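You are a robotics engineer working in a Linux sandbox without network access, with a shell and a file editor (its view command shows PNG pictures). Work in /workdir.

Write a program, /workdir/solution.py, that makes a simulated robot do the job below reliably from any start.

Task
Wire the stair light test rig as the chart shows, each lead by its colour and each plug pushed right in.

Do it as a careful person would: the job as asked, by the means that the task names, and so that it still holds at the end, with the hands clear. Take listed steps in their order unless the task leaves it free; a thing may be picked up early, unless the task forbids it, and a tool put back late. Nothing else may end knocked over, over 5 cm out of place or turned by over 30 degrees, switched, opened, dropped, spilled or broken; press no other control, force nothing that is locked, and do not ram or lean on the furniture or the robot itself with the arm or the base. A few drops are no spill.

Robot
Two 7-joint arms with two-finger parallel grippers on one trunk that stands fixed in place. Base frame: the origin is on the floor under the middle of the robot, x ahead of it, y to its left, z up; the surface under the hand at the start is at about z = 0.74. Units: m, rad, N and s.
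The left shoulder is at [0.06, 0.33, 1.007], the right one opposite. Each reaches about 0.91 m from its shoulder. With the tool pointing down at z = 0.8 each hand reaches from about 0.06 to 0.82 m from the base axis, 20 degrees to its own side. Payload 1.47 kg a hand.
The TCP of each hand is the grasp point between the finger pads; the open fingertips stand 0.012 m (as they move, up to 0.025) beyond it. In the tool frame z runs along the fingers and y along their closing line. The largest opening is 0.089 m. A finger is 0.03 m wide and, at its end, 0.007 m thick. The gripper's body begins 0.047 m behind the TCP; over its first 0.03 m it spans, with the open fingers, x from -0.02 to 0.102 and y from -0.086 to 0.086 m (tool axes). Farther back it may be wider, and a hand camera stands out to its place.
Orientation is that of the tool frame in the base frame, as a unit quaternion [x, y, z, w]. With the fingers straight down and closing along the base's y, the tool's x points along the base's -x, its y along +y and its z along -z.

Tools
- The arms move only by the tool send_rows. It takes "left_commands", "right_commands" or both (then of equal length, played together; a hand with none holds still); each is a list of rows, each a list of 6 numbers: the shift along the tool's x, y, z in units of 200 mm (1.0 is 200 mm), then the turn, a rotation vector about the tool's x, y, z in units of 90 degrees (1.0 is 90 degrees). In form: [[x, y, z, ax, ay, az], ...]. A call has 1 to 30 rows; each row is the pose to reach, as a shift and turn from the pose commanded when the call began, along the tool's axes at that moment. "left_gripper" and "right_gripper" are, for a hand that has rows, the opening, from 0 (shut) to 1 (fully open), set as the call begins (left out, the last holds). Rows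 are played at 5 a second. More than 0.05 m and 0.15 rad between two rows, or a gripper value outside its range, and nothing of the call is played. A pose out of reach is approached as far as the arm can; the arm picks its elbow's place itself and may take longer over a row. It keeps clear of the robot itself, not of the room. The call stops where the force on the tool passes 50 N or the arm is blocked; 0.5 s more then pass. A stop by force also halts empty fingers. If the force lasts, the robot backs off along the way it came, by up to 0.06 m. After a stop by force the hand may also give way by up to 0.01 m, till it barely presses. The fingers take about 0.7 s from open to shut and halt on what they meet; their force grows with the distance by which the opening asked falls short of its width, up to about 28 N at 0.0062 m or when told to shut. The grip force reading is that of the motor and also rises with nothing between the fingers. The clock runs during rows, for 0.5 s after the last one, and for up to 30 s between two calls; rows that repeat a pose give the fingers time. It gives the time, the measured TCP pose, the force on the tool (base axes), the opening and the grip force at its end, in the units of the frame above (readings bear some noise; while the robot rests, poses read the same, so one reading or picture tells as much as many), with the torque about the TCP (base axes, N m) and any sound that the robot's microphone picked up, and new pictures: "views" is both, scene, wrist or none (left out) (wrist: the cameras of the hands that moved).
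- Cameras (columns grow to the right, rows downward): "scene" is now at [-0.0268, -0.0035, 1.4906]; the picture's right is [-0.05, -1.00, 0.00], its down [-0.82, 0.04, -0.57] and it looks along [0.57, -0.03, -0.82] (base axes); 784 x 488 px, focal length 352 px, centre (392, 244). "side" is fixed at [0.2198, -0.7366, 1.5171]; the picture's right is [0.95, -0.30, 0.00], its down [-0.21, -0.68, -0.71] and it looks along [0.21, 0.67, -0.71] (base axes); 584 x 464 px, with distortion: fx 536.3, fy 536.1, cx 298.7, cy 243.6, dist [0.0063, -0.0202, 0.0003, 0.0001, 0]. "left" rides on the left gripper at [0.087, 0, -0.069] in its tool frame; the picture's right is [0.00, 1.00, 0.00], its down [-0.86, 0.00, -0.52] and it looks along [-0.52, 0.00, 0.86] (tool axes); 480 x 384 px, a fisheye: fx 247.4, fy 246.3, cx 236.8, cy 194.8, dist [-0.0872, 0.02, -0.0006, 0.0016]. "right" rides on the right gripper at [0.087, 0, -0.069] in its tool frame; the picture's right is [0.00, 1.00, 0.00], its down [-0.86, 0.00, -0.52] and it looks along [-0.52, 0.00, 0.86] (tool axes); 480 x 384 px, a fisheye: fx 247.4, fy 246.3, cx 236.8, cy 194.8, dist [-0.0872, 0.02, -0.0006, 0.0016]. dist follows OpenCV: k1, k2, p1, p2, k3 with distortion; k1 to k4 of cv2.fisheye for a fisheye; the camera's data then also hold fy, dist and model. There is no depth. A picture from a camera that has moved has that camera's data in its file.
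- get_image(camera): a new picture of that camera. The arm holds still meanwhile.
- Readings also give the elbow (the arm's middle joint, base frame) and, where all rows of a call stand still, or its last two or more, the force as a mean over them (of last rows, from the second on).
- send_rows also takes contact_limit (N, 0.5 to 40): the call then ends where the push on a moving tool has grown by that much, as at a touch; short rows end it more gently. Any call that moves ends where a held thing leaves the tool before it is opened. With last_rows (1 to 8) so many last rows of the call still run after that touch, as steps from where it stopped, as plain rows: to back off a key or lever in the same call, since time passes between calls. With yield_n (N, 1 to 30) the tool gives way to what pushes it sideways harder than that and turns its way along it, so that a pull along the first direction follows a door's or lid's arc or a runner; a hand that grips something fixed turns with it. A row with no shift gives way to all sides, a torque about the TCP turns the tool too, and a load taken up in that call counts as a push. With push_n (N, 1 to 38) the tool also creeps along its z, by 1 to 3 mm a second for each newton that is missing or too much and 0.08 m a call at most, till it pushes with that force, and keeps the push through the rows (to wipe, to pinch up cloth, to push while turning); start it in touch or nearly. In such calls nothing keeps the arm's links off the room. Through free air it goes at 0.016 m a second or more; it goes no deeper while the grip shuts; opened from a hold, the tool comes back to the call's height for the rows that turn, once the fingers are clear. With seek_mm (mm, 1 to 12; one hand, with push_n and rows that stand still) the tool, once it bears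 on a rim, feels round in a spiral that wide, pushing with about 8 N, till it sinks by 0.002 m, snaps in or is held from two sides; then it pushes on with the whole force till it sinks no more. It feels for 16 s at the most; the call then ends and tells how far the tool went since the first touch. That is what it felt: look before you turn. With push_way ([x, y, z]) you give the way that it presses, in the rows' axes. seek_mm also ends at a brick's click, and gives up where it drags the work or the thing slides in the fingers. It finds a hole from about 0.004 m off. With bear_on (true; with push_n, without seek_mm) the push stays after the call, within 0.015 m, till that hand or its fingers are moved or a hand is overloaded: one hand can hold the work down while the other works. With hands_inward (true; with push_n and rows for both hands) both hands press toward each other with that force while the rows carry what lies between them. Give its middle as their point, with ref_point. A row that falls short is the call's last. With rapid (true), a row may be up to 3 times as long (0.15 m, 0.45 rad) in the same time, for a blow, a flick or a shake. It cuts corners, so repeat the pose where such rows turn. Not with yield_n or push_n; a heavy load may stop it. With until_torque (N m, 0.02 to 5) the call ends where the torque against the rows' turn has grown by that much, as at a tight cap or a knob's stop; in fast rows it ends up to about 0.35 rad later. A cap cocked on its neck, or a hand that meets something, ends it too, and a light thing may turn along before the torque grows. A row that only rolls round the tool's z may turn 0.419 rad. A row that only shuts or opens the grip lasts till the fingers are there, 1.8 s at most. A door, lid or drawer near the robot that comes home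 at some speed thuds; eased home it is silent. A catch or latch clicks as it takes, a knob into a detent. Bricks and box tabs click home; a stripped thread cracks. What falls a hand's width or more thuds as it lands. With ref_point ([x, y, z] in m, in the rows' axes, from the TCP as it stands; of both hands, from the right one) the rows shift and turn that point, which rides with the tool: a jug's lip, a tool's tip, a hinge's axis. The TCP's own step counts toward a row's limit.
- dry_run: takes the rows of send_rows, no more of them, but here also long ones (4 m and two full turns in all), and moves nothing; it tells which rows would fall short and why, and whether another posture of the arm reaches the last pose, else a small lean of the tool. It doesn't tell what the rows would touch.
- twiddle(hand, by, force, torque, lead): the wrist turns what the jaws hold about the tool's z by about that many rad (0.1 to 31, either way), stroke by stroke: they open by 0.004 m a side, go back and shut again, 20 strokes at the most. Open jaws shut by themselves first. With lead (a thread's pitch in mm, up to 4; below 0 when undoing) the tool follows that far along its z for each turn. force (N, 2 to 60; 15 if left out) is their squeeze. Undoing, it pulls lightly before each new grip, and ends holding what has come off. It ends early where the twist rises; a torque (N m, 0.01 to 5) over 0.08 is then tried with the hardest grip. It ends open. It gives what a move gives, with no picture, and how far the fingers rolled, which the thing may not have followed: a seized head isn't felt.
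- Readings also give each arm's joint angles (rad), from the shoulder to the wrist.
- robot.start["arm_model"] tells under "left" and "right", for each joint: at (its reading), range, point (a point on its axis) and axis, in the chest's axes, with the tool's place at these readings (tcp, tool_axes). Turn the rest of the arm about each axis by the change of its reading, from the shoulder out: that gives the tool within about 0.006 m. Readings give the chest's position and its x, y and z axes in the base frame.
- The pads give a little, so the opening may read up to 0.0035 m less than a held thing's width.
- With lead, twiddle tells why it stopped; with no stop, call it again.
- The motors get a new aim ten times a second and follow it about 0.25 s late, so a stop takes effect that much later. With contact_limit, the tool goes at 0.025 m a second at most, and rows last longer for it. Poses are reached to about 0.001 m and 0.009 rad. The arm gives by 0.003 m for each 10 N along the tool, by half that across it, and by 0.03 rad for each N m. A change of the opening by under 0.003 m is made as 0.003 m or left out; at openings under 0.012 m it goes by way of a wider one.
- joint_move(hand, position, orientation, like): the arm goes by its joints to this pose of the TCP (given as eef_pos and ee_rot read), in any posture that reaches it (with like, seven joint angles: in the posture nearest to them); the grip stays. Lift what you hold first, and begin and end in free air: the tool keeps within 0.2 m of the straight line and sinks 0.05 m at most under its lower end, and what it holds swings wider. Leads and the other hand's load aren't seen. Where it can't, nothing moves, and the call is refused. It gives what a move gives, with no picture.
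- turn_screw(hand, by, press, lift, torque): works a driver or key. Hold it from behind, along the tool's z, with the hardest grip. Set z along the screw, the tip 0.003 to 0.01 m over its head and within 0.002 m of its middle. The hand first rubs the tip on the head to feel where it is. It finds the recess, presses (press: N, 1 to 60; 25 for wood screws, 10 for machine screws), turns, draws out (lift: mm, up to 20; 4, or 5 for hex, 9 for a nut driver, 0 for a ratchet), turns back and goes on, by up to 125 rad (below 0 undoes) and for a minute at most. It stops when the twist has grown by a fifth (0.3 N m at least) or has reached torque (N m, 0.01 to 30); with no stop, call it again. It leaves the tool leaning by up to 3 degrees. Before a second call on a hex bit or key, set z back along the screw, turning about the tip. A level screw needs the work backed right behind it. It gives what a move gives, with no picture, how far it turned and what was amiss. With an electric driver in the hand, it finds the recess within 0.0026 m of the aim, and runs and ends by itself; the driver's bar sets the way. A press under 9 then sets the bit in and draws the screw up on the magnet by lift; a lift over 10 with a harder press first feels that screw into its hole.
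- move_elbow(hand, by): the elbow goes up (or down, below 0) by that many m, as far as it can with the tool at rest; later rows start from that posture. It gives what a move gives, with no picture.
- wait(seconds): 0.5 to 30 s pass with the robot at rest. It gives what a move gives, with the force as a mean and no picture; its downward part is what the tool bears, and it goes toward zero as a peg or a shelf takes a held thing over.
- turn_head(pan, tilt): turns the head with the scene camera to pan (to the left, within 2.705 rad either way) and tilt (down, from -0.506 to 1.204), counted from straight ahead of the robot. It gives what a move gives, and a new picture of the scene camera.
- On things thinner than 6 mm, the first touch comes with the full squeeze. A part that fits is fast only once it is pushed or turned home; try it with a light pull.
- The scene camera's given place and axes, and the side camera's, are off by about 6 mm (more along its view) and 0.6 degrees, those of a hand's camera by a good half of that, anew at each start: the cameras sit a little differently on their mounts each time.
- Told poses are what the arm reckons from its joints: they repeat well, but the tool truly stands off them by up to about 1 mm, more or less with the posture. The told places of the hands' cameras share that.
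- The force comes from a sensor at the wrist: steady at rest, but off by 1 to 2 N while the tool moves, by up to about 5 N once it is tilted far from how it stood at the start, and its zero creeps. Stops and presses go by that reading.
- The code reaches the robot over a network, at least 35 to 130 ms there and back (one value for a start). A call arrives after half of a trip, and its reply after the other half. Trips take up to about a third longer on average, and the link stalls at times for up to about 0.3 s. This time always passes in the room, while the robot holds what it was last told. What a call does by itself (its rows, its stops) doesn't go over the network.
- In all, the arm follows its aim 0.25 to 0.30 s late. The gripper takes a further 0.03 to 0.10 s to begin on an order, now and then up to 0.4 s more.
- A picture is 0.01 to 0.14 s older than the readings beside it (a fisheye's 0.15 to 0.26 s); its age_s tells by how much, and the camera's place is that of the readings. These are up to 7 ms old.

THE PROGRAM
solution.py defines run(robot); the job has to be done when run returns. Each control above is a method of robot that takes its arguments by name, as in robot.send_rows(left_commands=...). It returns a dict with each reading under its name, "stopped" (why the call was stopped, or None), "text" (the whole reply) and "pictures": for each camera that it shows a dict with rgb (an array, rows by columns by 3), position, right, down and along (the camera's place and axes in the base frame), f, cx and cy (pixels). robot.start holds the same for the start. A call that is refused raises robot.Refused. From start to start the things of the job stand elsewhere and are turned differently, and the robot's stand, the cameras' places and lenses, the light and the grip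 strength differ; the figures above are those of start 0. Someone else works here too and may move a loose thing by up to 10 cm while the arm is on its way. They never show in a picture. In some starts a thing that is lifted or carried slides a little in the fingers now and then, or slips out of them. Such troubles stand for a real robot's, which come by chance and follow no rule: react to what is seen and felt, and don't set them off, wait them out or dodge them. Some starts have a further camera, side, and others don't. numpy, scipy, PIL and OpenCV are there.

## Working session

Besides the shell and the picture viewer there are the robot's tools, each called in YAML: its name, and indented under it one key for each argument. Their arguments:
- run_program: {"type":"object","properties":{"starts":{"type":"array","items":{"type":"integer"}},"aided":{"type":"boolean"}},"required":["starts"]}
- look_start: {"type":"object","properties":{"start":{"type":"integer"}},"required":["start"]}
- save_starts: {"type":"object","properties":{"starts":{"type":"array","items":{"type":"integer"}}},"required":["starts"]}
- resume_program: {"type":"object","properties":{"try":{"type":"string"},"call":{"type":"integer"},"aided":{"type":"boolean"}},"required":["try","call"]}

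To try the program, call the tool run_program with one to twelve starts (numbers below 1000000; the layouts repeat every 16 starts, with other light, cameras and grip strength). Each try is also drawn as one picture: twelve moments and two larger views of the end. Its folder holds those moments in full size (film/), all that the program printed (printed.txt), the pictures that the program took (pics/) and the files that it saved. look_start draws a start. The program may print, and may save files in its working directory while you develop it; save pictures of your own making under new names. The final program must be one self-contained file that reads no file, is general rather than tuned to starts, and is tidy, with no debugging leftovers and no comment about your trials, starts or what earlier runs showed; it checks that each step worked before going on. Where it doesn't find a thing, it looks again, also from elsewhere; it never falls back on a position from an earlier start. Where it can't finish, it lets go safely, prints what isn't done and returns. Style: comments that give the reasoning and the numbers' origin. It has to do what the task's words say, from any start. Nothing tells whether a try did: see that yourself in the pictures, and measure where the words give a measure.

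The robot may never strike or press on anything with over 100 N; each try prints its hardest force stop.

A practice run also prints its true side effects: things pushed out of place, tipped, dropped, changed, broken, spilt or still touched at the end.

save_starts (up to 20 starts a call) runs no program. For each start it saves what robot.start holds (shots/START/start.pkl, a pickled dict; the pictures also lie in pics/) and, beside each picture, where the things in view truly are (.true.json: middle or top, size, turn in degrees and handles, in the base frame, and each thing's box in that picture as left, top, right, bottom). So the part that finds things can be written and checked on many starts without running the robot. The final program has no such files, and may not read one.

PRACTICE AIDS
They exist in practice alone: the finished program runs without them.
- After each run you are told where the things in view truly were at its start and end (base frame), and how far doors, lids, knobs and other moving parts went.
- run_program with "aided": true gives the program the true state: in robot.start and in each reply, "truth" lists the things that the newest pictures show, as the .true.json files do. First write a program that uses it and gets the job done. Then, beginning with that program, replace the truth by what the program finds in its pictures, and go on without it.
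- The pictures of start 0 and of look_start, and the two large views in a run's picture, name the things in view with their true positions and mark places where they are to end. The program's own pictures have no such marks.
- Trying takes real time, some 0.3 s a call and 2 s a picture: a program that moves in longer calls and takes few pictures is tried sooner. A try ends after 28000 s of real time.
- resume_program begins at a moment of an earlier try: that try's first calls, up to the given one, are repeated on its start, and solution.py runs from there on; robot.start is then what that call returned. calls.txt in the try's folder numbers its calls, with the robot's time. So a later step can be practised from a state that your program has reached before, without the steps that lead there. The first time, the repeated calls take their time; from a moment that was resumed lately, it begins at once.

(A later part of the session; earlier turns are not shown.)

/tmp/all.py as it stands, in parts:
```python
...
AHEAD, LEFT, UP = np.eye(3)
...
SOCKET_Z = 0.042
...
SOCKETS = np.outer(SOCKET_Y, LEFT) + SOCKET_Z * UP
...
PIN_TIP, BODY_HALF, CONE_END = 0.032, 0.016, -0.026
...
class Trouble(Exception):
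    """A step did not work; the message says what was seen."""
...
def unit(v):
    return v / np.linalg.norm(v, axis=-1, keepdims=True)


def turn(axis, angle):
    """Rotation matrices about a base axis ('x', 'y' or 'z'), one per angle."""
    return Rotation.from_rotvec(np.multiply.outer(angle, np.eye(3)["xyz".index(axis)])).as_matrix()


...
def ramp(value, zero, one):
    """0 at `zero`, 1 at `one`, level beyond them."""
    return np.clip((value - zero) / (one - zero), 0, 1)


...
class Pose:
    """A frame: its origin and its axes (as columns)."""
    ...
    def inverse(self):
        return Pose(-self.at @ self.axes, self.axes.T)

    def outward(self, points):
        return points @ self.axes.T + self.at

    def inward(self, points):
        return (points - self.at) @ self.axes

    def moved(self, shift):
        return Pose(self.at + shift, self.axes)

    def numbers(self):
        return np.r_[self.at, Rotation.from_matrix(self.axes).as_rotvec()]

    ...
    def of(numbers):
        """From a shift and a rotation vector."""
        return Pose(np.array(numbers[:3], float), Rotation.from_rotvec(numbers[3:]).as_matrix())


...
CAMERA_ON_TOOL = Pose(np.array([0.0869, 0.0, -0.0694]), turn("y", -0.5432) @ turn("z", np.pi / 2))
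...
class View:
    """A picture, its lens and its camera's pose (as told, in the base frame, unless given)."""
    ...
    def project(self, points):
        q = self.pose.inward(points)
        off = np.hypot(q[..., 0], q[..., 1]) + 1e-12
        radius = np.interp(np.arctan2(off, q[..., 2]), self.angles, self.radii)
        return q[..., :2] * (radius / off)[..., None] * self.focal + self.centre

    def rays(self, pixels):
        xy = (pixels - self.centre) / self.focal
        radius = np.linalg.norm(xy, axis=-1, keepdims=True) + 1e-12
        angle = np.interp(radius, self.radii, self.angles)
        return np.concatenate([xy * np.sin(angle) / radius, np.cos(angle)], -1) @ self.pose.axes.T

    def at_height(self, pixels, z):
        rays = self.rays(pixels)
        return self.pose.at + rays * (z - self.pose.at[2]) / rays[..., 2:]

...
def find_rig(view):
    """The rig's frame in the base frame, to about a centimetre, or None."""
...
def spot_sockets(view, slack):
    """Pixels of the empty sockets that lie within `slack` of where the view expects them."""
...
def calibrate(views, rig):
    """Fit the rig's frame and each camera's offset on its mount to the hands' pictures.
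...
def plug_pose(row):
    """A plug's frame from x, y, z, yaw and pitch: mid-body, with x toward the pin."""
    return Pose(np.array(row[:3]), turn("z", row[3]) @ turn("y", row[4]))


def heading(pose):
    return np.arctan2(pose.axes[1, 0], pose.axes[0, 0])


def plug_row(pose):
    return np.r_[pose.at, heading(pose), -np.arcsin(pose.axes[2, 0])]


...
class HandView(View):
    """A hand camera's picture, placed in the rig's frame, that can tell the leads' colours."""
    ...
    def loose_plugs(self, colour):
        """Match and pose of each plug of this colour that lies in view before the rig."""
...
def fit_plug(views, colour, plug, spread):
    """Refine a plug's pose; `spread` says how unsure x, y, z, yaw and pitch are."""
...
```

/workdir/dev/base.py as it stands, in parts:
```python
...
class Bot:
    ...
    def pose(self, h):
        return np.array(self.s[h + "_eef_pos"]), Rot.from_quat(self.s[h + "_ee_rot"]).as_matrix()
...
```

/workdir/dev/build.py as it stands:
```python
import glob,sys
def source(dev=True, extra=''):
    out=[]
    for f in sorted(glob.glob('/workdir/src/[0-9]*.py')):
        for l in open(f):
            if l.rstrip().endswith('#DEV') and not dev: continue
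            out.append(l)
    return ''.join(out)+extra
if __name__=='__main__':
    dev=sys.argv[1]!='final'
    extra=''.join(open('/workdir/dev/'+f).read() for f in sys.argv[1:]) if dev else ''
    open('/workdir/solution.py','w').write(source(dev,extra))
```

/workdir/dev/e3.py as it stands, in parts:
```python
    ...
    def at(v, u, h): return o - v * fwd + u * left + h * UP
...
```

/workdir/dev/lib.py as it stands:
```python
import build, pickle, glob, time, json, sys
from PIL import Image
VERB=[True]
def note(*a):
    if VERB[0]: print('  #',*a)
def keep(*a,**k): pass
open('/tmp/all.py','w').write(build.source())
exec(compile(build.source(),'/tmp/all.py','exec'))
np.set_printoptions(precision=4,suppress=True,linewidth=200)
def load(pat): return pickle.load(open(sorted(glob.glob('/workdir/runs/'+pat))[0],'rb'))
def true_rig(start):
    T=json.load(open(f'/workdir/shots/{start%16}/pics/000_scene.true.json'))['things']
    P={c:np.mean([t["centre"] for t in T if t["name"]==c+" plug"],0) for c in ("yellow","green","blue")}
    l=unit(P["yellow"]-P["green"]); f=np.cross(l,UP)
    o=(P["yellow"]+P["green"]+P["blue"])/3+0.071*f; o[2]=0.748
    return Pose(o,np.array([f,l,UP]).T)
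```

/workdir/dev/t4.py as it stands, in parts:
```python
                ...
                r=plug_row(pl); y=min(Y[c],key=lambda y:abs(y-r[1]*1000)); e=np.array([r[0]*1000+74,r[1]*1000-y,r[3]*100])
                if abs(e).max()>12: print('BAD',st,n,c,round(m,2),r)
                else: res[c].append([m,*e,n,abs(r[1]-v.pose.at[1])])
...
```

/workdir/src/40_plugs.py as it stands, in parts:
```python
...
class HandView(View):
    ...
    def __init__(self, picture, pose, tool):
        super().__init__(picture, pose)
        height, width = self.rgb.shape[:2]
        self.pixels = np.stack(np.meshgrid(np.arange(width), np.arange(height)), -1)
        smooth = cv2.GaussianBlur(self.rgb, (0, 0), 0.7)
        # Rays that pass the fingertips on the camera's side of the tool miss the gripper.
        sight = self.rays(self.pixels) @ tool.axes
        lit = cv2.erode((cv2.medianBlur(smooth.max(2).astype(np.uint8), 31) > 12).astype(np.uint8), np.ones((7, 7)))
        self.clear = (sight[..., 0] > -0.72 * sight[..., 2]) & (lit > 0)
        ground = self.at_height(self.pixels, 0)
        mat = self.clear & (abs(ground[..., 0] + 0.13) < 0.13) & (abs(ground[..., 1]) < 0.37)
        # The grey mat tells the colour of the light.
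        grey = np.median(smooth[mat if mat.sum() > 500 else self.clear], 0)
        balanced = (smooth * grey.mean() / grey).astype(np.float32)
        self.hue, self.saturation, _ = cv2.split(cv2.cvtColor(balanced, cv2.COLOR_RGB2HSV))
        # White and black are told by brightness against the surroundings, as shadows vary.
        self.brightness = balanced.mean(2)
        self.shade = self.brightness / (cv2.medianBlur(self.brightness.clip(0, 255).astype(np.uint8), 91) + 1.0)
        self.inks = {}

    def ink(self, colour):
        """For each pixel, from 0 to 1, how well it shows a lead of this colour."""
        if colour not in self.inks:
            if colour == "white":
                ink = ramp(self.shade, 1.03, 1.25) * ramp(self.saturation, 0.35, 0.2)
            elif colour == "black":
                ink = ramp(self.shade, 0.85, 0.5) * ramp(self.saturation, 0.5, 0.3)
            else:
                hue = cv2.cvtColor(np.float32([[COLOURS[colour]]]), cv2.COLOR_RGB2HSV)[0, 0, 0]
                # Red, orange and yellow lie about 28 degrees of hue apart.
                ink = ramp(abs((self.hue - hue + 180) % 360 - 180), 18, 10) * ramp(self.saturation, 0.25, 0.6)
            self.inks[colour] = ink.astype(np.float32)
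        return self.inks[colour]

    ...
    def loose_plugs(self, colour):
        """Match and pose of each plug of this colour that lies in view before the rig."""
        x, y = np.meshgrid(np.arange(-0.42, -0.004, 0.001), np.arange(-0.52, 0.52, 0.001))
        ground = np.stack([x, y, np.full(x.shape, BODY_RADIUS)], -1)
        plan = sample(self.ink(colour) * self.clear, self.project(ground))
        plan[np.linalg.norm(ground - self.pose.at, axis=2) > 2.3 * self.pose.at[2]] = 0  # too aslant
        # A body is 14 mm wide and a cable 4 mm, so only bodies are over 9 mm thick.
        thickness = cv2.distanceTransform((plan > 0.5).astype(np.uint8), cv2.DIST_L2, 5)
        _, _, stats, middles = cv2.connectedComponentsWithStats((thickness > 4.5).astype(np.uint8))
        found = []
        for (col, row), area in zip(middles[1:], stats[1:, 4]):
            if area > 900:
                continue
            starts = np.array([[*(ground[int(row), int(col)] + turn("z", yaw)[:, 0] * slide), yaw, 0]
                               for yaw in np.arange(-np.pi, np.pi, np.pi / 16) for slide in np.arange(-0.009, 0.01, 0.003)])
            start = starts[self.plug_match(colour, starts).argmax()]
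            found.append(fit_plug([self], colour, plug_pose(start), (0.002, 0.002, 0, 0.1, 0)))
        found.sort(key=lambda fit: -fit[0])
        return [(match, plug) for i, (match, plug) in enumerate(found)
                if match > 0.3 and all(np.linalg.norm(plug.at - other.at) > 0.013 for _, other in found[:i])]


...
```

View /workdir/v/a.png

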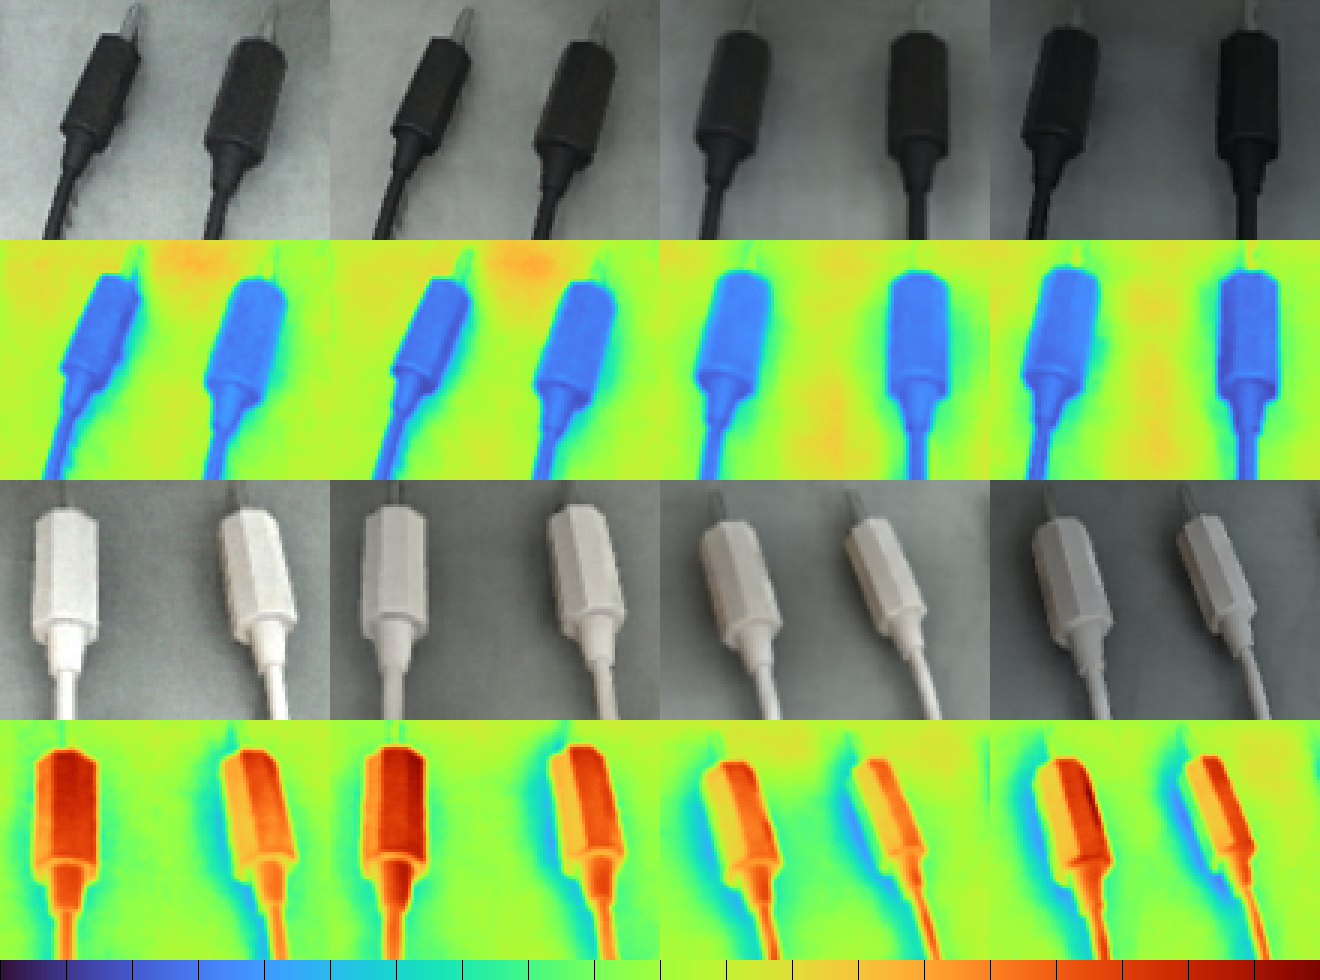

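```bash
cd /workdir && python3 - <<'E'
s=open('src/40_plugs.py').read()
a=s.index("        height, width = self.rgb.shape[:2]"); b=s.index("        self.inks = {}")
s=s[:a]+'''        self.tool = tool
        pixels = np.indices(self.rgb.shape[1::-1]).T
        ground = self.at_height(pixels, 0)
        self.ground = self.shows(ground) & (self.rays(pixels)[..., 2] < 0) & (ground[..., 0] < 0)
        mat = self.ground & (ground[..., 0] > -0.26) & (abs(ground[..., 1]) < 0.37)
        # The grey mat tells the colour of the light.
        smooth = cv2.GaussianBlur(self.rgb, (0, 0), 0.7)
        grey = np.median(smooth[mat], 0) if mat.sum() > 500 else np.ones(3)
        balanced = (smooth * grey.mean() / grey).astype(np.float32)
        self.hue, self.saturation, _ = cv2.split(cv2.cvtColor(balanced, cv2.COLOR_RGB2HSV))
        # Shadows vary, so white and black are told against the grey ground round about.
        # All else is overlaid with a chequerboard, which leaves the median as it is.
        brightness = balanced.mean(2).clip(0, 255)
        around = np.where(self.ground & (self.saturation < 0.25), brightness, pixels.sum(2) % 2 * 255)
        self.shade = brightness / (cv2.medianBlur(around.astype(np.uint8), 101) + 1.0)
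'''+s[b:]
s=s.replace('''    def ink(self, colour):''','''    def shows(self, points):
        """Whether points lie within the fisheye's circle and clear of the fingertips."""
        sight = unit(points - self.pose.at)
        pixels = self.project(points)
        return ((sight @ self.pose.axes[:, 2] > np.cos(1.11)) & (sight @ self.tool.axes @ (1, 0, 0.72) > 0)
                & (pixels >= 0).all(-1) & (pixels < self.rgb.shape[1::-1]).all(-1))

    def ink(self, colour):''')
s=s.replace("ramp(self.shade, 1.03, 1.25)","ramp(self.shade, 1.05, 1.3)").replace("ramp(self.shade, 0.85, 0.5)","ramp(self.shade, 0.72, 0.42)")
s=s.replace("self.ink(colour) * self.clear","self.ink(colour) * self.ground")
s=s.replace('''                if match > 0.3 and all(''','''                if match > 0.3 and self.shows(plug.outward(np.outer([-0.03, 0.022], AHEAD))).all()
                and all(''')
open('src/40_plugs.py','w').write(s)
s=open('dev/t4.py').read()
s=s.replace("print('BAD',st,n,c,round(m,2),r)","bad.append((round(m,2),st,n,c,r[[0,1,3]].round(3)))").replace("res={","bad=[];res={")
s+="\nprint(len(bad)); [print(*b) for b in sorted(bad,key=lambda b:-b[0])[:12]]\n"
open('dev/t4.py','w').write(s)
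E
cd dev; python3 t4.py
```

```text
1 0.7; 2 0.62; 3 0.64; 4 0.73; 5 0.64; 6 0.59; 7 0.69; 8 0.62; 11 0.56; 12 0.67; 13 0.59; 15 0.59; 
 yellow 72 0.72 [ 0.77 -0.77 -0.03  0.56] [0.03 1.05 0.84 1.16]   near 12 0.81 [ 0.82 -0.3   0.06 -0.07] [0.01 0.84 0.65 0.67]
 orange 96 0.5 [ 0.75 -0.7   0.39  0.14] [0.11 0.9  1.14 0.91]   near 48 0.81 [ 0.84 -0.21  0.01  0.24] [0.01 0.77 0.66 0.66]
 red 121 0.55 [ 0.74 -1.14  0.55  0.42] [0.07 0.64 0.98 1.26]   near 48 0.75 [ 0.81 -1.03  0.08 -0.05] [0.03 0.58 0.71 0.8 ]
 blue 144 0.67 [ 0.76 -0.82  0.11  0.27] [0.04 0.59 0.75 1.06]   near 24 0.8 [ 0.82 -0.82 -0.01  0.18] [0.01 0.56 0.78 0.59]
 black 110 0.54 [ 0.72 -1.53  0.79  1.82] [0.11 0.64 1.8  2.87]   near 48 0.76 [ 0.83 -1.56 -0.38  0.05] [0.03 0.44 0.67 0.66]
 white 78 0.31 [ 0.66 -0.5  -1.75 -1.93] [0.13 0.74 2.17 2.95]   near 48 0.44 [ 0.69 -0.53 -1.25 -2.59] [0.11 0.56 0.64 1.71]
 green 72 0.47 [ 0.63 -1.8  -0.29 -0.89] [0.06 0.61 0.69 1.56]   near 12 0.66 [ 0.7  -1.67 -0.24 -0.57] [0.03 0.38 0.43 0.47]45
0.6 5 12 black [-0.073 -0.126  0.126]
0.56 7 12 black [-0.075 -0.125  0.13 ]
0.56 15 11 red [-0.074  0.087  0.291]
0.54 7 11 red [-0.073  0.09   0.302]
0.51 8 11 red [-0.075  0.085  0.348]
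0.51 12 12 black [-0.076 -0.128 -0.351]
0.5 11 11 red [-0.076  0.087  0.342]
0.5 13 11 red [-0.076  0.085  0.42 ]
0.49 8 10 black [-0.076 -0.075 -0.752]
0.49 12 10 black [-0.075 -0.071 -0.795]
0.49 15 10 black [-0.076 -0.082 -0.402]
0.48 2 10 black [-0.074 -0.079 -0.757]
```

```bash
cd /workdir && cat > src/50_hands.py <<'E'
# ------------------------------------------------------------------ the hands

def attitude(yaw=0.0, lean=0.26, roll=0.0):
    """Tool axes with the fingers down and the camera toward the robot.

    The usual lean tips the wrist back, clear of the rig and the switches on its top.
    """
    return turn("z", yaw) @ turn("x", roll) @ turn("y", -lean) @ np.diag([-1.0, 1.0, -1.0])


# The tool in the frame of the plug that it holds. The fingertips, 25 mm beyond the TCP,
# then clear the mat by 1.5 mm, and the face by 6 mm once the plug is home.
GRIP = Pose(np.array([-0.011, 0.0, 0.0225]), attitude())
FULL_OPENING = 0.089


class Body:
    """The robot, its latest readings and the rig's frame in its base frame."""

    def __init__(self, robot):
        self.robot = robot
        self.state = dict(robot.start)
        self.rig = Pose(np.zeros(3), np.eye(3))

    def call(self, control, **arguments):
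        reply = getattr(self.robot, control)(**arguments)
        log_call(self, control, arguments, reply)  #DEV
        self.state.update(reply)
        return reply


class Hand:
    def __init__(self, body, name, side):
        self.body, self.name, self.side = body, name, side
        self.mount = Pose(np.zeros(3), np.eye(3))

    def reading(self, what):
        return np.array(self.body.state[f"{self.name}_{what}"])

    @property
    def pose(self):
        axes = Rotation.from_quat(self.reading("ee_rot")).as_matrix()
        return self.body.rig.inverse() @ Pose(self.reading("eef_pos"), axes)

    @property
    def force(self):
        return self.reading("force") @ self.body.rig.axes

    def rows(self, path, step):
        """Rows from the present pose through the poses of `path`, `step` apart at most."""
        origin = last = self.pose
        rows = []
        for target in path:
            leg = (last.inverse() @ target).numbers()
            count = int(max(np.linalg.norm(leg[:3]) / step, np.linalg.norm(leg[3:]) / 0.14)) + 1
            rows += [(origin.inverse() @ last @ Pose.of(leg * i / count)).numbers() for i in range(1, count + 1)]
            last = target
        return (np.array(rows) / np.repeat([0.2, np.pi / 2], 3)).tolist()

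    def send(self, rows, opening=None, **options):
        options[f"{self.name}_commands"] = rows
        if opening is not None:
            options[f"{self.name}_gripper"] = float(opening / FULL_OPENING)
        return self.body.call("send_rows", **options)

    def move(self, *path, step=0.045, opening=None):
        reply = self.send(self.rows(path, step), opening)
        if reply["stopped"]:
            raise Trouble(f"the {self.name} hand was stopped: {reply['stopped']}")

    def settle(self, target):
        """Take out what the joints' friction has left of the way to `target`."""
        for _ in range(3):
            if np.linalg.norm(self.pose.at - target.at) < 0.0005:
                break
            self.move(target)

    def set_opening(self, opening):
        self.send([[0.0] * 6] * 2, opening)

    def reaches(self, *path):
        reply = self.body.robot.dry_run(**{f"{self.name}_commands": self.rows(path, 0.15)})
        return "fall short" not in reply["text"]

    def picture(self):
        return self.body.call("get_image", camera=self.name)["pictures"][self.name]

    def placed(self, picture):
        told = self.body.rig.inverse() @ View(picture).told
        return HandView(picture, told @ self.mount, told @ CAMERA_ON_TOOL.inverse())

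    def look(self):
        view = self.placed(self.picture())
        keep(self, view)  #DEV
        return view


E
cat > dev/log.py <<'E'


import pickle as _pk, time as _time, re as _re, sys as _sys
_T0 = _time.time(); _N = [0, 0, 0.0]
np.set_printoptions(precision=4, suppress=True, linewidth=250)
def note(*a):
    with open("log.txt", "a") as f: print("  #", *a, file=f)
def mm(v): return (np.asarray(v) * 1000).round(1)
def _caller():
    f = _sys._getframe(2); names = []
    while f and len(names) < 6:
        if f.f_code.co_name not in ("call", "send", "move", "picture", "look", "<module>", "run"): names.append(f.f_code.co_name)
        f = f.f_back
    return "<".join(names[:2])
def log_call(body, control, args, reply):
    _N[0] += 1
    if "time" in reply: _N[2] = reply["time"]
    s = f"c{_N[0]} t={_N[2]:.1f} w={_time.time()-_T0:.0f} {_caller()} {control if control!='send_rows' else ''}"
    for h in ("left", "right"):
        if h + "_commands" in args or args.get("hand") == h:
            P = body.rig.inverse() @ Pose(np.array(reply[h + "_eef_pos"]), Rotation.from_quat(reply[h + "_ee_rot"]).as_matrix())
            s += f" {h[0].upper()} n={len(args.get(h+'_commands',[]))} at={mm(P.at)} r={Rotation.from_matrix(P.axes@attitude().T).as_rotvec().round(3)} F={reply[h+'_force']} w={reply[h+'_width']*1000:.1f} g={reply[h+'_grip_force']} q={np.round(reply[h+'_joint angles'],1)}"
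    extra = [l for l in reply["text"].split("\n") if not _re.match(r"(time|left_|right_|chest|head |picture|left:|right:|scene:|side:)", l) and l.strip()]
    with open("log.txt", "a") as f: print(_re.sub(r"\[ +", "[", _re.sub(r" +", " ", s)), {k: v for k, v in args.items() if "commands" not in k and "gripper" not in k and k not in ("camera", "push_way")} or "", reply.get("stopped") or "", " | ".join(extra)[:400] if control != "get_image" else "", file=f)
def keep(hand, view):
    _N[1] += 1
    _pk.dump(dict(view.picture, pose=view.pose.numbers(), tool=view.tool.numbers(), rig=hand.body.rig.numbers(), width=float(hand.reading("width")), truth=hand.body.state.get("truth")), open(f"k{_N[0]:03d}_{hand.name[0]}_{_caller().split('<')[0]}.pkl", "wb"))
def true_plugs(body, colour):
    return [mm(body.rig.inward(np.array(t["centre"]))) for t in body.state.get("truth") or [] if t["name"] == colour + " plug"]
E
cat > dev/e4.py <<'E'

ORDERS = {
 "C": [("red",130,290),("red",86,160),("black",-130,-290),("black",-86,-160),("blue",22,124),("blue",-22,-124),("orange",194,-254),("orange",238,-54),("white",-194,218),("white",-238,18),("yellow",302,54),("yellow",346,254),("green",-302,-18),("green",-346,-218)],
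 "C2": [("red",86,160),("red",130,290),("black",-86,-160),("black",-130,-290),("blue",22,124),("blue",-22,-124),("orange",238,-54),("orange",194,-254),("white",-238,18),("white",-194,218),("yellow",346,254),("yellow",302,54),("green",-346,-218),("green",-302,-18)],
 "A": [("red",130,160),("black",-130,-160),("blue",22,124),("blue",-22,-124),("white",-238,18),("orange",238,-54),("orange",194,-254),("white",-194,218),("yellow",302,254),("green",-302,-218),("red",86,290),("black",-86,-290),("yellow",346,54),("green",-346,-18)]}

def run(robot):
    body = Body(robot); hands = [Hand(body, "left", 1), Hand(body, "right", -1)]
    def park(h): return body.rig.inverse() @ Pose(np.array([0.40, h.side * 0.45, 1.03]), attitude())
    for h in hands: h.move(park(h), opening=FULL_OPENING)
    body.rig = find_rig(View(body.call("get_image", camera="scene")["pictures"]["scene"]))
    which = "C2" if body.rig.at[0] > SPLIT else "A"
    note("ORDER", which, body.rig.at); print("ORDER", which, body.rig.at)
    views = []
    for h in hands:
        views.append([])
        for x, y, z, yaw, lean in ((-0.12, 0.20, 0.20, 0, 0.05), (-0.10, 0.17, 0.11, 0.5, 0.15)):
            P = Pose(np.array([x, h.side * y, z]), attitude(h.side * yaw, lean)); h.move(P, P)
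            views[-1].append(View(h.picture()))
    body.rig, mounts = calibrate(views, body.rig)
    for h, m in zip(hands, mounts): h.mount = m; h.move(park(h))
    last = None; known = {}
    for k, (colour, y0, ys) in enumerate(ORDERS[which]):
        known[colour, y0] = plug_pose([-0.074, y0 / 1000, 0.007, 0, 0])
    for k, (colour, y0, ys) in enumerate(ORDERS[which]):
        note("=========", k, colour, y0, ys)
        plug = known.pop((colour, y0))
        h = hands[0] if (plug.at[1] * 0.9 + ys / 1000) / 2 + body.rig.at[1] > 0 else hands[1]
        if last and last is not h: last.move(park(last))
        last = h
        try:
            for _ in range(3):
                hover = (plug_pose([*plug.at, np.clip(heading(plug), -0.5, 0.5), 0]) @ GRIP).moved(0.065 * UP)
                h.move(hover, hover, opening=0.030)
                v1 = h.look(); found = v1.loose_plugs(colour)
                note("found", [(round(m, 2), mm(plug_row(p))) for m, p in found], true_plugs(body, colour))
                if not found: raise Trouble("not found")
                new = min(found, key=lambda f: np.linalg.norm(f[1].at - plug.at))[1]
                off = np.linalg.norm(new.at - plug.at); plug = new
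                if off < 0.015: break
            g = plug @ GRIP
            h.move(g.moved(0.05 * UP), g.moved(0.01 * UP), g, step=0.02); h.settle(g)
            v2 = h.look()
            m, p2 = fit_plug([v1, v2], colour, plug, (0.002, 0.002, 0.002, 0.05, 0.05)); note("stereo", m, mm(plug_row(p2)))
            h.set_opening(0)
            v3 = h.look(); m, p3 = fit_plug([v3], colour, plug, (0.002, 0.002, 0, 0.05, 0)); note("shut", m, mm(plug_row(p3)), true_plugs(body, colour))
            for roll in (0, 0.15, 0.3, 0.45, 0.6):
                home = Pose(np.array([-BODY_HALF, ys / 1000, SOCKET_Z]), turn("x", -h.side * roll)) @ GRIP
                if h.reaches(g.moved(0.065 * UP), home.moved(0.02 * AHEAD)): break
            note("roll", roll)
            front = home.moved(-0.022 * AHEAD)
            h.move(g.moved(0.065 * UP), front.moved([-0.015, 0, 0.03]), front.moved([-0.006, 0, 0]), front, step=0.03); h.settle(front)
            v4 = h.look(); note("front", true_plugs(body, colour), {i: (px - v4.project(SOCKETS[i])).round(1) for i, px in spot_sockets(v4, 0.004).items()})
            if k % 2:
                h.send([[0.0] * 6] * 3, push_n=30, seek_mm=4, push_way=list(AHEAD @ h.pose.axes))
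            else:
                h.move(home, step=0.004)
                for _ in range(10):
                    if -h.force[0] > 30 or "snap" in body.state["text"]: break
                    h.move(h.pose.moved(0.004 * AHEAD), step=0.002)
            h.look(); note("in", true_plugs(body, colour))
            h.move(h.pose.moved(h.force * 0.0003))
            h.set_opening(0.024)
            h.move(h.pose.moved([-0.004, 0, 0.02]), Pose(home.at + (-0.02, 0, 0.06), attitude()), step=0.02)
            h.look(); note("done", true_plugs(body, colour))
        except Trouble as t:
            note("TROUBLE", t); print(k, t)
            h.set_opening(0.03); h.send(h.rows([h.pose.moved([-0.01, 0, 0.06])], 0.02))
        body.call("get_image", camera="scene")
    last.move(park(last))
    body.call("get_image", camera="scene")
SPLIT = 0.64
E
cd dev && python3 build.py log.py e4.py && python3 -c "
from lib import *
for s in range(16): print(s,true_rig(s).at.round(3)[:2],end='; ')"
```

```text
0 [ 0.565 -0.08 ]; 1 [ 0.712 -0.08 ]; 2 [ 0.709 -0.12 ]; 3 [0.722 0.024]; 4 [ 0.665 -0.08 ]; 5 [ 0.71  -0.075]; 6 [ 0.715 -0.13 ]; 7 [ 0.571 -0.078]; 8 [ 0.661 -0.021]; 9 [0.565 0.02 ]; 10 [ 0.665 -0.03 ]; 11 [0.715 0.07 ]; 12 [ 0.575 -0.078]; 13 [0.608 0.08 ]; 14 [ 0.674 -0.072]; 15 [ 0.579 -0.079]; 
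```

run_program:
  starts: [0,13,11,8]
  aided: true

```text
start 0: the program ran to its end; ended at 354 s after 291 calls; force stops 3, the hardest at 98 N; side effects: tee basket was pushed out of place; picture: runs/005_start0/film.png
truly, at the start (base frame, m): red lead middle [0.376, 0.028, 0.751]; red plug middle [0.494, 0.05, 0.755], turned 90.0 degrees; red plug middle [0.494, 0.006, 0.755], turned 90.0 degrees; yellow lead middle [0.376, 0.244, 0.751]; yellow plug middle [0.494, 0.266, 0.755], turned 90.0 degrees; yellow plug middle [0.494, 0.222, 0.755], turned 90.0 degrees; white lead middle [0.375, -0.296, 0.751]; white plug middle [0.494, -0.274, 0.755], turned 90.0 degrees; white plug middle [0.494, -0.318, 0.755], turned 90.0 degrees; blue lead middle [0.375, -0.08, 0.751]; blue plug middle [0.494, -0.058, 0.755], turned 90.0 degrees; blue plug middle [0.494, -0.102, 0.755], turned 90.0 degrees; green lead middle [0.375, -0.404, 0.751]; green plug middle [0.494, -0.382, 0.755], turned 90.0 degrees; green plug middle [0.494, -0.426, 0.755], turned 90.0 degrees; orange lead middle [0.376, 0.136, 0.751]
truly, at the end (base frame, m): red lead middle [0.532, 0.345, 0.774]; red plug middle [0.653, 0.375, 0.79], turned 66.0 degrees; red plug middle [0.572, 0.211, 0.756], turned 11.0 degrees; yellow lead middle [0.461, 0.271, 0.761]; yellow plug middle [0.534, 0.147, 0.755], turned -142.0 degrees; yellow plug middle [0.588, 0.311, 0.757], turned -96.0 degrees; white lead middle [0.482, 0.273, 0.766]; white plug middle [0.59, 0.291, 0.759], turned 129.0 degrees; white plug middle [0.595, 0.246, 0.79], turned 65.0 degrees; blue lead middle [0.508, 0.262, 0.765]; blue plug middle [0.639, 0.342, 0.79], turned 65.0 degrees; blue plug middle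 [0.536, 0.116, 0.79], turned 66.0 degrees; green lead middle [0.475, -0.127, 0.751]; green plug middle [0.605, -0.158, 0.756], turned 76.0 degrees; green plug middle [0.564, -0.116, 0.756], turned 110.0 degrees; orange lead middle [0.441, 0.168, 0.766]
ORDER A [ 0.5744 -0.085   0.748 ]
10 not found
11 the right hand was stopped: stopped in row 9 (right hand): the force on the tool passed its limit at 98 N (the readings are from after the stop); the commanded pose is now the measured one
12 the left hand was stopped: stopped in row 1 (left hand): the force on the tool passed its limit at 68 N (the readings are from after the stop); the commanded pose is now the measured one
13 the right hand was stopped: stopped in row 17 (right hand): the force on the tool passed its limit at 75 N (the readings are from after the stop); the commanded pose is now the measured one

start 13: the program ran to its end; ended at 336 s after 293 calls; force stops 5, the hardest at 62 N; side effects: rig case was pushed out of place; picture: runs/005_start13/film.png
truly, at the start (base frame, m): red lead middle [0.419, 0.187, 0.751]; red plug middle [0.537, 0.21, 0.755], turned 90.0 degrees; red plug middle [0.537, 0.166, 0.755], turned 90.0 degrees; yellow lead middle [0.419, 0.404, 0.751]; yellow plug middle [0.537, 0.426, 0.755], turned 90.0 degrees; yellow plug middle [0.537, 0.382, 0.755], turned 90.0 degrees; white lead middle [0.419, -0.136, 0.751]; white plug middle [0.537, -0.114, 0.755], turned 90.0 degrees; white plug middle [0.537, -0.158, 0.755], turned 90.0 degrees; blue lead middle [0.419, 0.08, 0.751]; blue plug middle [0.537, 0.102, 0.755], turned 90.0 degrees; blue plug middle [0.537, 0.058, 0.755], turned 90.0 degrees; green lead middle [0.419, -0.244, 0.751]; green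 plug middle [0.537, -0.222, 0.755], turned 90.0 degrees; green plug middle [0.537, -0.266, 0.755], turned 90.0 degrees; orange lead middle [0.419, 0.296, 0.751]
truly, at the end (base frame, m): red lead middle [0.629, 0.425, 0.762]; red plug middle [0.748, 0.369, 0.79], turned 35.0 degrees; red plug middle [0.551, 0.293, 0.756], turned -33.0 degrees; yellow lead middle [0.465, 0.311, 0.777]; yellow plug middle [0.552, 0.249, 0.801], turned 83.0 degrees; yellow plug middle [0.577, 0.364, 0.759], turned 117.0 degrees; white lead middle [0.485, 0.323, 0.77]; white plug middle [0.363, 0.225, 0.756], turned 133.0 degrees; white plug middle [0.632, 0.287, 0.79], turned 36.0 degrees; blue lead middle [0.568, 0.347, 0.792]; blue plug middle [0.719, 0.348, 0.79], turned 35.0 degrees; blue plug middle [0.513, 0.209, 0.789], turned 37.0 degrees; green lead middle [0.522, -0.056, 0.765]; green plug middle [0.643, -0.127, 0.756], turned -116.0 degrees; green plug middle [0.594, 0.055, 0.756], turned 131.0 degrees; orange lead middle [0.509, 0.27, 0.798]
ORDER A [0.612  0.0878 0.748 ]
7 the left hand was stopped: stopped in row 20 (left hand): the force on the tool passed its limit at 54 N (the readings are from after the stop); the commanded pose is now the measured one
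8 the left hand was stopped: stopped in row 3 (left hand): the held thing left the tool; the commanded pose is now the measured one
10 the left hand was stopped: stopped in row 10 (left hand): the force on the tool passed its limit at 62 N (the readings are from after the stop); the commanded pose is now the measured one
11 the right hand was stopped: stopped in row 6 (right hand): the force on the tool passed its limit at 59 N (the readings are from after the stop); the commanded pose is now the measured one
12 the left hand was stopped: stopped in row 13 (left hand): the force on the tool passed its limit at 58 N (the readings are from after the stop); the commanded pose is now the measured one
13 the right hand was stopped: stopped in row 17 (right hand): the force on the tool passed its limit at 50 N (the readings are from after the stop); the commanded pose is now the measured one

start 11: the program ran to its end; ended at 372 s after 313 calls; force stops 2, the hardest at 64 N; side effects: none; picture: runs/005_start11/film.png
truly, at the start (base frame, m): red lead middle [0.526, 0.178, 0.751]; red plug middle [0.644, 0.2, 0.755], turned 90.0 degrees; red plug middle [0.644, 0.156, 0.755], turned 90.0 degrees; yellow lead middle [0.526, 0.394, 0.751]; yellow plug middle [0.644, 0.416, 0.755], turned 90.0 degrees; yellow plug middle [0.644, 0.372, 0.755], turned 90.0 degrees; white lead middle [0.525, -0.146, 0.751]; white plug middle [0.644, -0.124, 0.755], turned 90.0 degrees; white plug middle [0.644, -0.168, 0.755], turned 90.0 degrees; blue lead middle [0.525, 0.07, 0.751]; blue plug middle [0.644, 0.092, 0.755], turned 90.0 degrees; blue plug middle [0.644, 0.048, 0.755], turned 90.0 degrees; green lead middle [0.525, -0.254, 0.751]; green plug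 middle [0.644, -0.232, 0.755], turned 90.0 degrees; green plug middle [0.644, -0.276, 0.755], turned 90.0 degrees; orange lead middle [0.526, 0.286, 0.751]
truly, at the end (base frame, m): red lead middle [0.591, 0.238, 0.756]; red plug middle [0.666, 0.197, 0.756], turned 38.0 degrees; red plug middle [0.711, 0.231, 0.79], turned 89.0 degrees; yellow lead middle [0.632, 0.222, 0.78]; yellow plug middle [0.713, 0.325, 0.79], turned 90.0 degrees; yellow plug middle [0.71, 0.125, 0.79], turned 89.0 degrees; white lead middle [0.599, 0.165, 0.765]; white plug middle [0.712, 0.289, 0.79], turned 89.0 degrees; white plug middle [0.61, -0.025, 0.758], turned 6.0 degrees; blue lead middle [0.613, 0.073, 0.769]; blue plug middle [0.711, 0.195, 0.79], turned 90.0 degrees; blue plug middle [0.707, -0.053, 0.79], turned 89.0 degrees; green lead middle [0.627, -0.043, 0.778]; green plug middle [0.704, 0.053, 0.791], turned 89.0 degrees; green plug middle [0.704, -0.146, 0.79], turned 89.0 degrees; orange lead middle [0.598, 0.06, 0.767]
ORDER C2 [0.7222 0.0811 0.748 ]
1 the left hand was stopped: stopped in row 1 (left hand): the force on the tool passed its limit at 64 N (the readings are from after the stop); the commanded pose is now the measured one

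start 8: the program ran to its end; ended at 503 s after 388 calls; force stops 0; side effects: rig case tipped; rig case was pushed out of place; picture: runs/005_start8/film.png
truly, at the start (base frame, m): red lead middle [0.473, 0.09, 0.751]; red plug middle [0.592, 0.11, 0.755], turned 89.0 degrees; red plug middle [0.591, 0.066, 0.755], turned 89.0 degrees; yellow lead middle [0.476, 0.306, 0.751]; yellow plug middle [0.594, 0.326, 0.755], turned 89.0 degrees; yellow plug middle [0.594, 0.282, 0.755], turned 89.0 degrees; white lead middle [0.469, -0.234, 0.751]; white plug middle [0.588, -0.214, 0.755], turned 89.0 degrees; white plug middle [0.587, -0.258, 0.755], turned 89.0 degrees; blue lead middle [0.471, -0.018, 0.751]; blue plug middle [0.59, 0.002, 0.755], turned 89.0 degrees; blue plug middle [0.59, -0.042, 0.755], turned 89.0 degrees; green lead middle [0.467, -0.342, 0.751]; green plug middle [0.586, -0.322, 0.755], turned 89.0 degrees; green plug middle [0.586, -0.366, 0.755], turned 89.0 degrees; orange lead middle [0.474, 0.198, 0.751]
truly, at the end (base frame, m): red lead middle [0.768, 0.218, 0.907]; red plug middle [0.796, 0.268, 0.821], turned 87.0 degrees; red plug middle [0.793, 0.138, 0.821], turned 89.0 degrees; yellow lead middle [0.619, 0.089, 0.768]; yellow plug middle [0.701, 0.197, 0.756], turned -44.0 degrees; yellow plug middle [0.711, 0.037, 0.756], turned -75.0 degrees; white lead middle [0.557, -0.066, 0.762]; white plug middle [0.592, -0.207, 0.756], turned -158.0 degrees; white plug middle [0.688, -0.003, 0.756], turned -66.0 degrees; blue lead middle [0.602, -0.039, 0.751]; blue plug middle [0.685, 0.098, 0.756], turned 132.0 degrees; blue plug middle [0.715, -0.145, 0.756], turned 67.0 degrees; green lead middle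 [0.606, -0.113, 0.759]; green plug middle [0.707, -0.05, 0.756], turned -96.0 degrees; green plug middle [0.697, -0.215, 0.756], turned -132.0 degrees; orange lead middle [0.565, 0.012, 0.753]
ORDER C2 [ 0.669  -0.0325  0.748 ]
```

View /workdir/runs/005_start11/film.png

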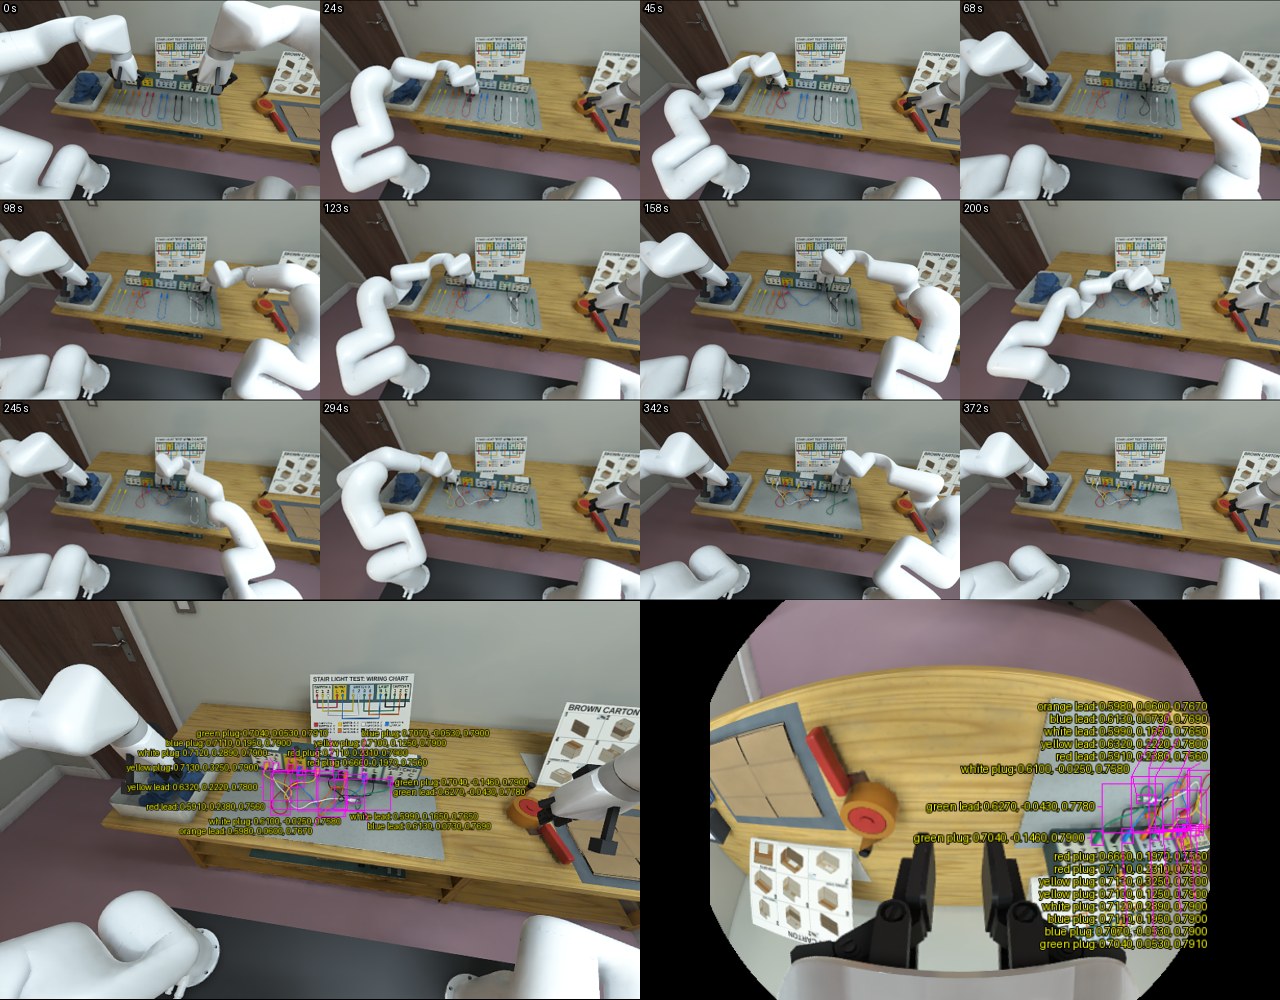

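```bash
cd /workdir/runs && sed -n '/========= 0/,/========= 2/p' 005_start11/log.txt | grep -v get_image | sed 's/ q=\[[^]]*\]//' | cut -c1-330
```

```text
  # ========= 0 red 86 160
c14 t=21.0 w=17 _run_code<_run_module_as_main L n=11 at=[-85.2 87.1 92.8] r=[0.006 0.003 0.005] F=[-0.1, -0.2, 0.3] w=30.0 g=0.1   left joints allow a turn about the tool's z of: [0.873, -5.411]
  # found [(np.float64(0.87), array([-74.3,  85. ,   7. ,   4. ,  -0. ])), (np.float64(0.84), array([-74.5, 129.4,   7. ,  -1. ,  -0. ]))] [array([-71.8, 128.9,   8.3]), array([-71.6,  84.9,   8.3])]
c16 t=22.8 w=19 _run_code<_run_module_as_main L n=5 at=[-85.2 84.7 29.8] r=[-0.004 0.001 0.005] F=[0.2, -0.3, 0.2] w=30.0 g=0.0   left joints allow a turn about the tool's z of: [1.047, -5.411]
  # stereo 0.8381327923588106 [-72.9  85.1   5.6   2.4  31.4]
c18 t=24.4 w=23 set_opening<_run_code L n=2 at=[-84.7 85.5 30.2] r=[-0.004 0.001 0.005] F=[1.2, 0.7, 1.4] w=13.9 g=27.7   left joints allow a turn about the tool's z of: [1.047, -5.411]
  # shut 0.7919759681075811 [-74.4  85.8   7.    5.2  -0. ] [array([-71.8, 128.9,   8.3]), array([-71.7,  85.9,   8.3])]
  # roll 0
c20 t=27.0 w=32 _run_code<_run_module_as_main L n=9 at=[-49.4 159.2 64.2] r=[0.005 -0.003 -0.004] F=[-0.1, 0.0, 0.1] w=13.9 g=28.4   left joints allow a turn about the tool's z of: [0.873, -5.76]
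c21 t=27.8 w=34 settle<_run_code L n=1 at=[-48.3 160.1 64. ] r=[-0.003 -0.003 -0.005] F=[0.1, 0.1, 0.0] w=13.9 g=28.2   left joints allow a turn about the tool's z of: [0.698, -5.76]
c22 t=28.6 w=36 settle<_run_code L n=1 at=[-49.4 159.8 65.2] r=[-0.004 0.005 0.005] F=[-0.1, -0.2, -0.1] w=13.9 g=27.9   left joints allow a turn about the tool's z of: [0.698, -5.76]
c23 t=29.4 w=39 settle<_run_code L n=1 at=[-48.2 159.9 64.1] r=[0.005 -0.003 -0.004] F=[0.0, 0.0, 0.2] w=13.9 g=28.4   left joints allow a turn about the tool's z of: [0.698, -5.76]
  # front [array([-66.8, 130.9,   9.3]), array([-34.9, 160. ,  42.3])] {0: array([ 0.3, -0.3]), 1: array([-0.1, -0.2]), 2: array([-0.6, -0. ]), 5: array([-1. ,  0.3]), 6: array([-0.8,  0.3]), 7: array([-0.5,  0.3]), 8: array([-0.2,  0.4])}
c25 t=31.3 w=47 _run_code<_run_module_as_main L n=6 at=[-30.4 159. 65.2] r=[0.006 0.003 0.005] F=[-7.3, -0.3, 2.5] w=13.9 g=27.7   left joints allow a turn about the tool's z of: [0.698, -5.76]
c26 t=32.5 w=51 _run_code<_run_module_as_main L n=3 at=[-27.5 159.3 65.1] r=[0.001 0.003 -0. ] F=[-9.6, 0.8, 3.0] w=13.9 g=28.0   left joints allow a turn about the tool's z of: [0.698, -5.76]
c27 t=33.6 w=54 _run_code<_run_module_as_main L n=3 at=[-24.9 159.2 65.3] r=[0. 0.007 0.002] F=[-14.2, 1.1, 4.6] w=13.9 g=27.4   left joints allow a turn about the tool's z of: [0.698, -5.76] | heard: snap
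  # in [array([-63.8, 132.9,   9.3]), array([-11.9, 159.1,  43.3])]
c29 t=34.7 w=58 _run_code<_run_module_as_main L n=1 at=[-25. 159.3 65.2] r=[-0.002 0.001 0.002] F=[-1.5, -1.9, -1.4] w=13.9 g=28.0   left joints allow a turn about the tool's z of: [0.698, -5.76]
c30 t=35.9 w=60 set_opening<_run_code L n=2 at=[-24. 160.4 66. ] r=[-0.002 0.001 0.002] F=[-0.2, -0.3, 0.4] w=24.1 g=0.1   left joints allow a turn about the tool's z of: [0.698, -5.76]
c31 t=37.5 w=61 _run_code<_run_module_as_main L n=5 at=[-47.2 160.8 124. ] r=[-0.002 0.001 0.002] F=[0.2, -0.2, 0.1] w=24.1 g=0.1   left joints allow a turn about the tool's z of: [0.698, -5.76]
  # done [array([-63.8, 132.9,   9.3]), array([-11.9, 159.1,  43.3])]
  # ========= 1 red 130 290
c34 t=38.9 w=63 _run_code<_run_module_as_main L n=3 at=[-85.3 129.2 95.1] r=[0.009 -0.003 -0.001] F=[-0.1, -0.4, 0.1] w=30.0 g=0.1   left joints allow a turn about the tool's z of: [0.873, -5.585]
  # found [(np.float64(0.8), array([ -65. ,  135.3,    7. , -792.2,    0. ]))] [array([-63.8, 132.9,   9.3]), array([-11.9, 159.1,  43.3])]
c36 t=41.8 w=69 _run_code<_run_module_as_main L n=10 at=[-69. 142.2 49.6] r=[0.014 -0.034 -0.785] F=[-6.5, 3.2, 27.5] w=30.0 g=0.8   left joints allow a turn about the tool's z of: [0.0, -6.109]
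c37 t=42.9 w=73 settle<_run_code L n=1 at=[-71.6 142.3 33.6] r=[0.011 -0.016 -0.797] F=[-0.7, -0.3, 5.9] w=29.7 g=0.0  stopped in row 1 (left hand): the force on the tool passed its limit at 64 N (the readings are from after the stop); the commanded pose is now the measured one left joints allow a turn about the tool's z of: [0.
  # TROUBLE the left hand was stopped: stopped in row 1 (left hand): the force on the tool passed its limit at 64 N (the readings are from after the stop); the commanded pose is now the measured one
c38 t=43.9 w=77 set_opening<_run_code L n=2 at=[-71.7 142.2 33.7] r=[0.009 -0.016 -0.795] F=[-0.3, -0.3, 5.7] w=30.0 g=0.1   left joints allow a turn about the tool's z of: [0.0, -6.109] | stops so far: 1, the hardest at 64 N
c39 t=45.3 w=82 _run_code<_run_module_as_main L n=4 at=[-82.3 142.3 89.8] r=[0.003 -0.009 -0.794] F=[0.5, -0.1, 0.1] w=30.0 g=0.1   left joints allow a turn about the tool's z of: [0.0, -6.109] | stops so far: 1, the hardest at 64 N
  # ========= 2 black -86 -160
```

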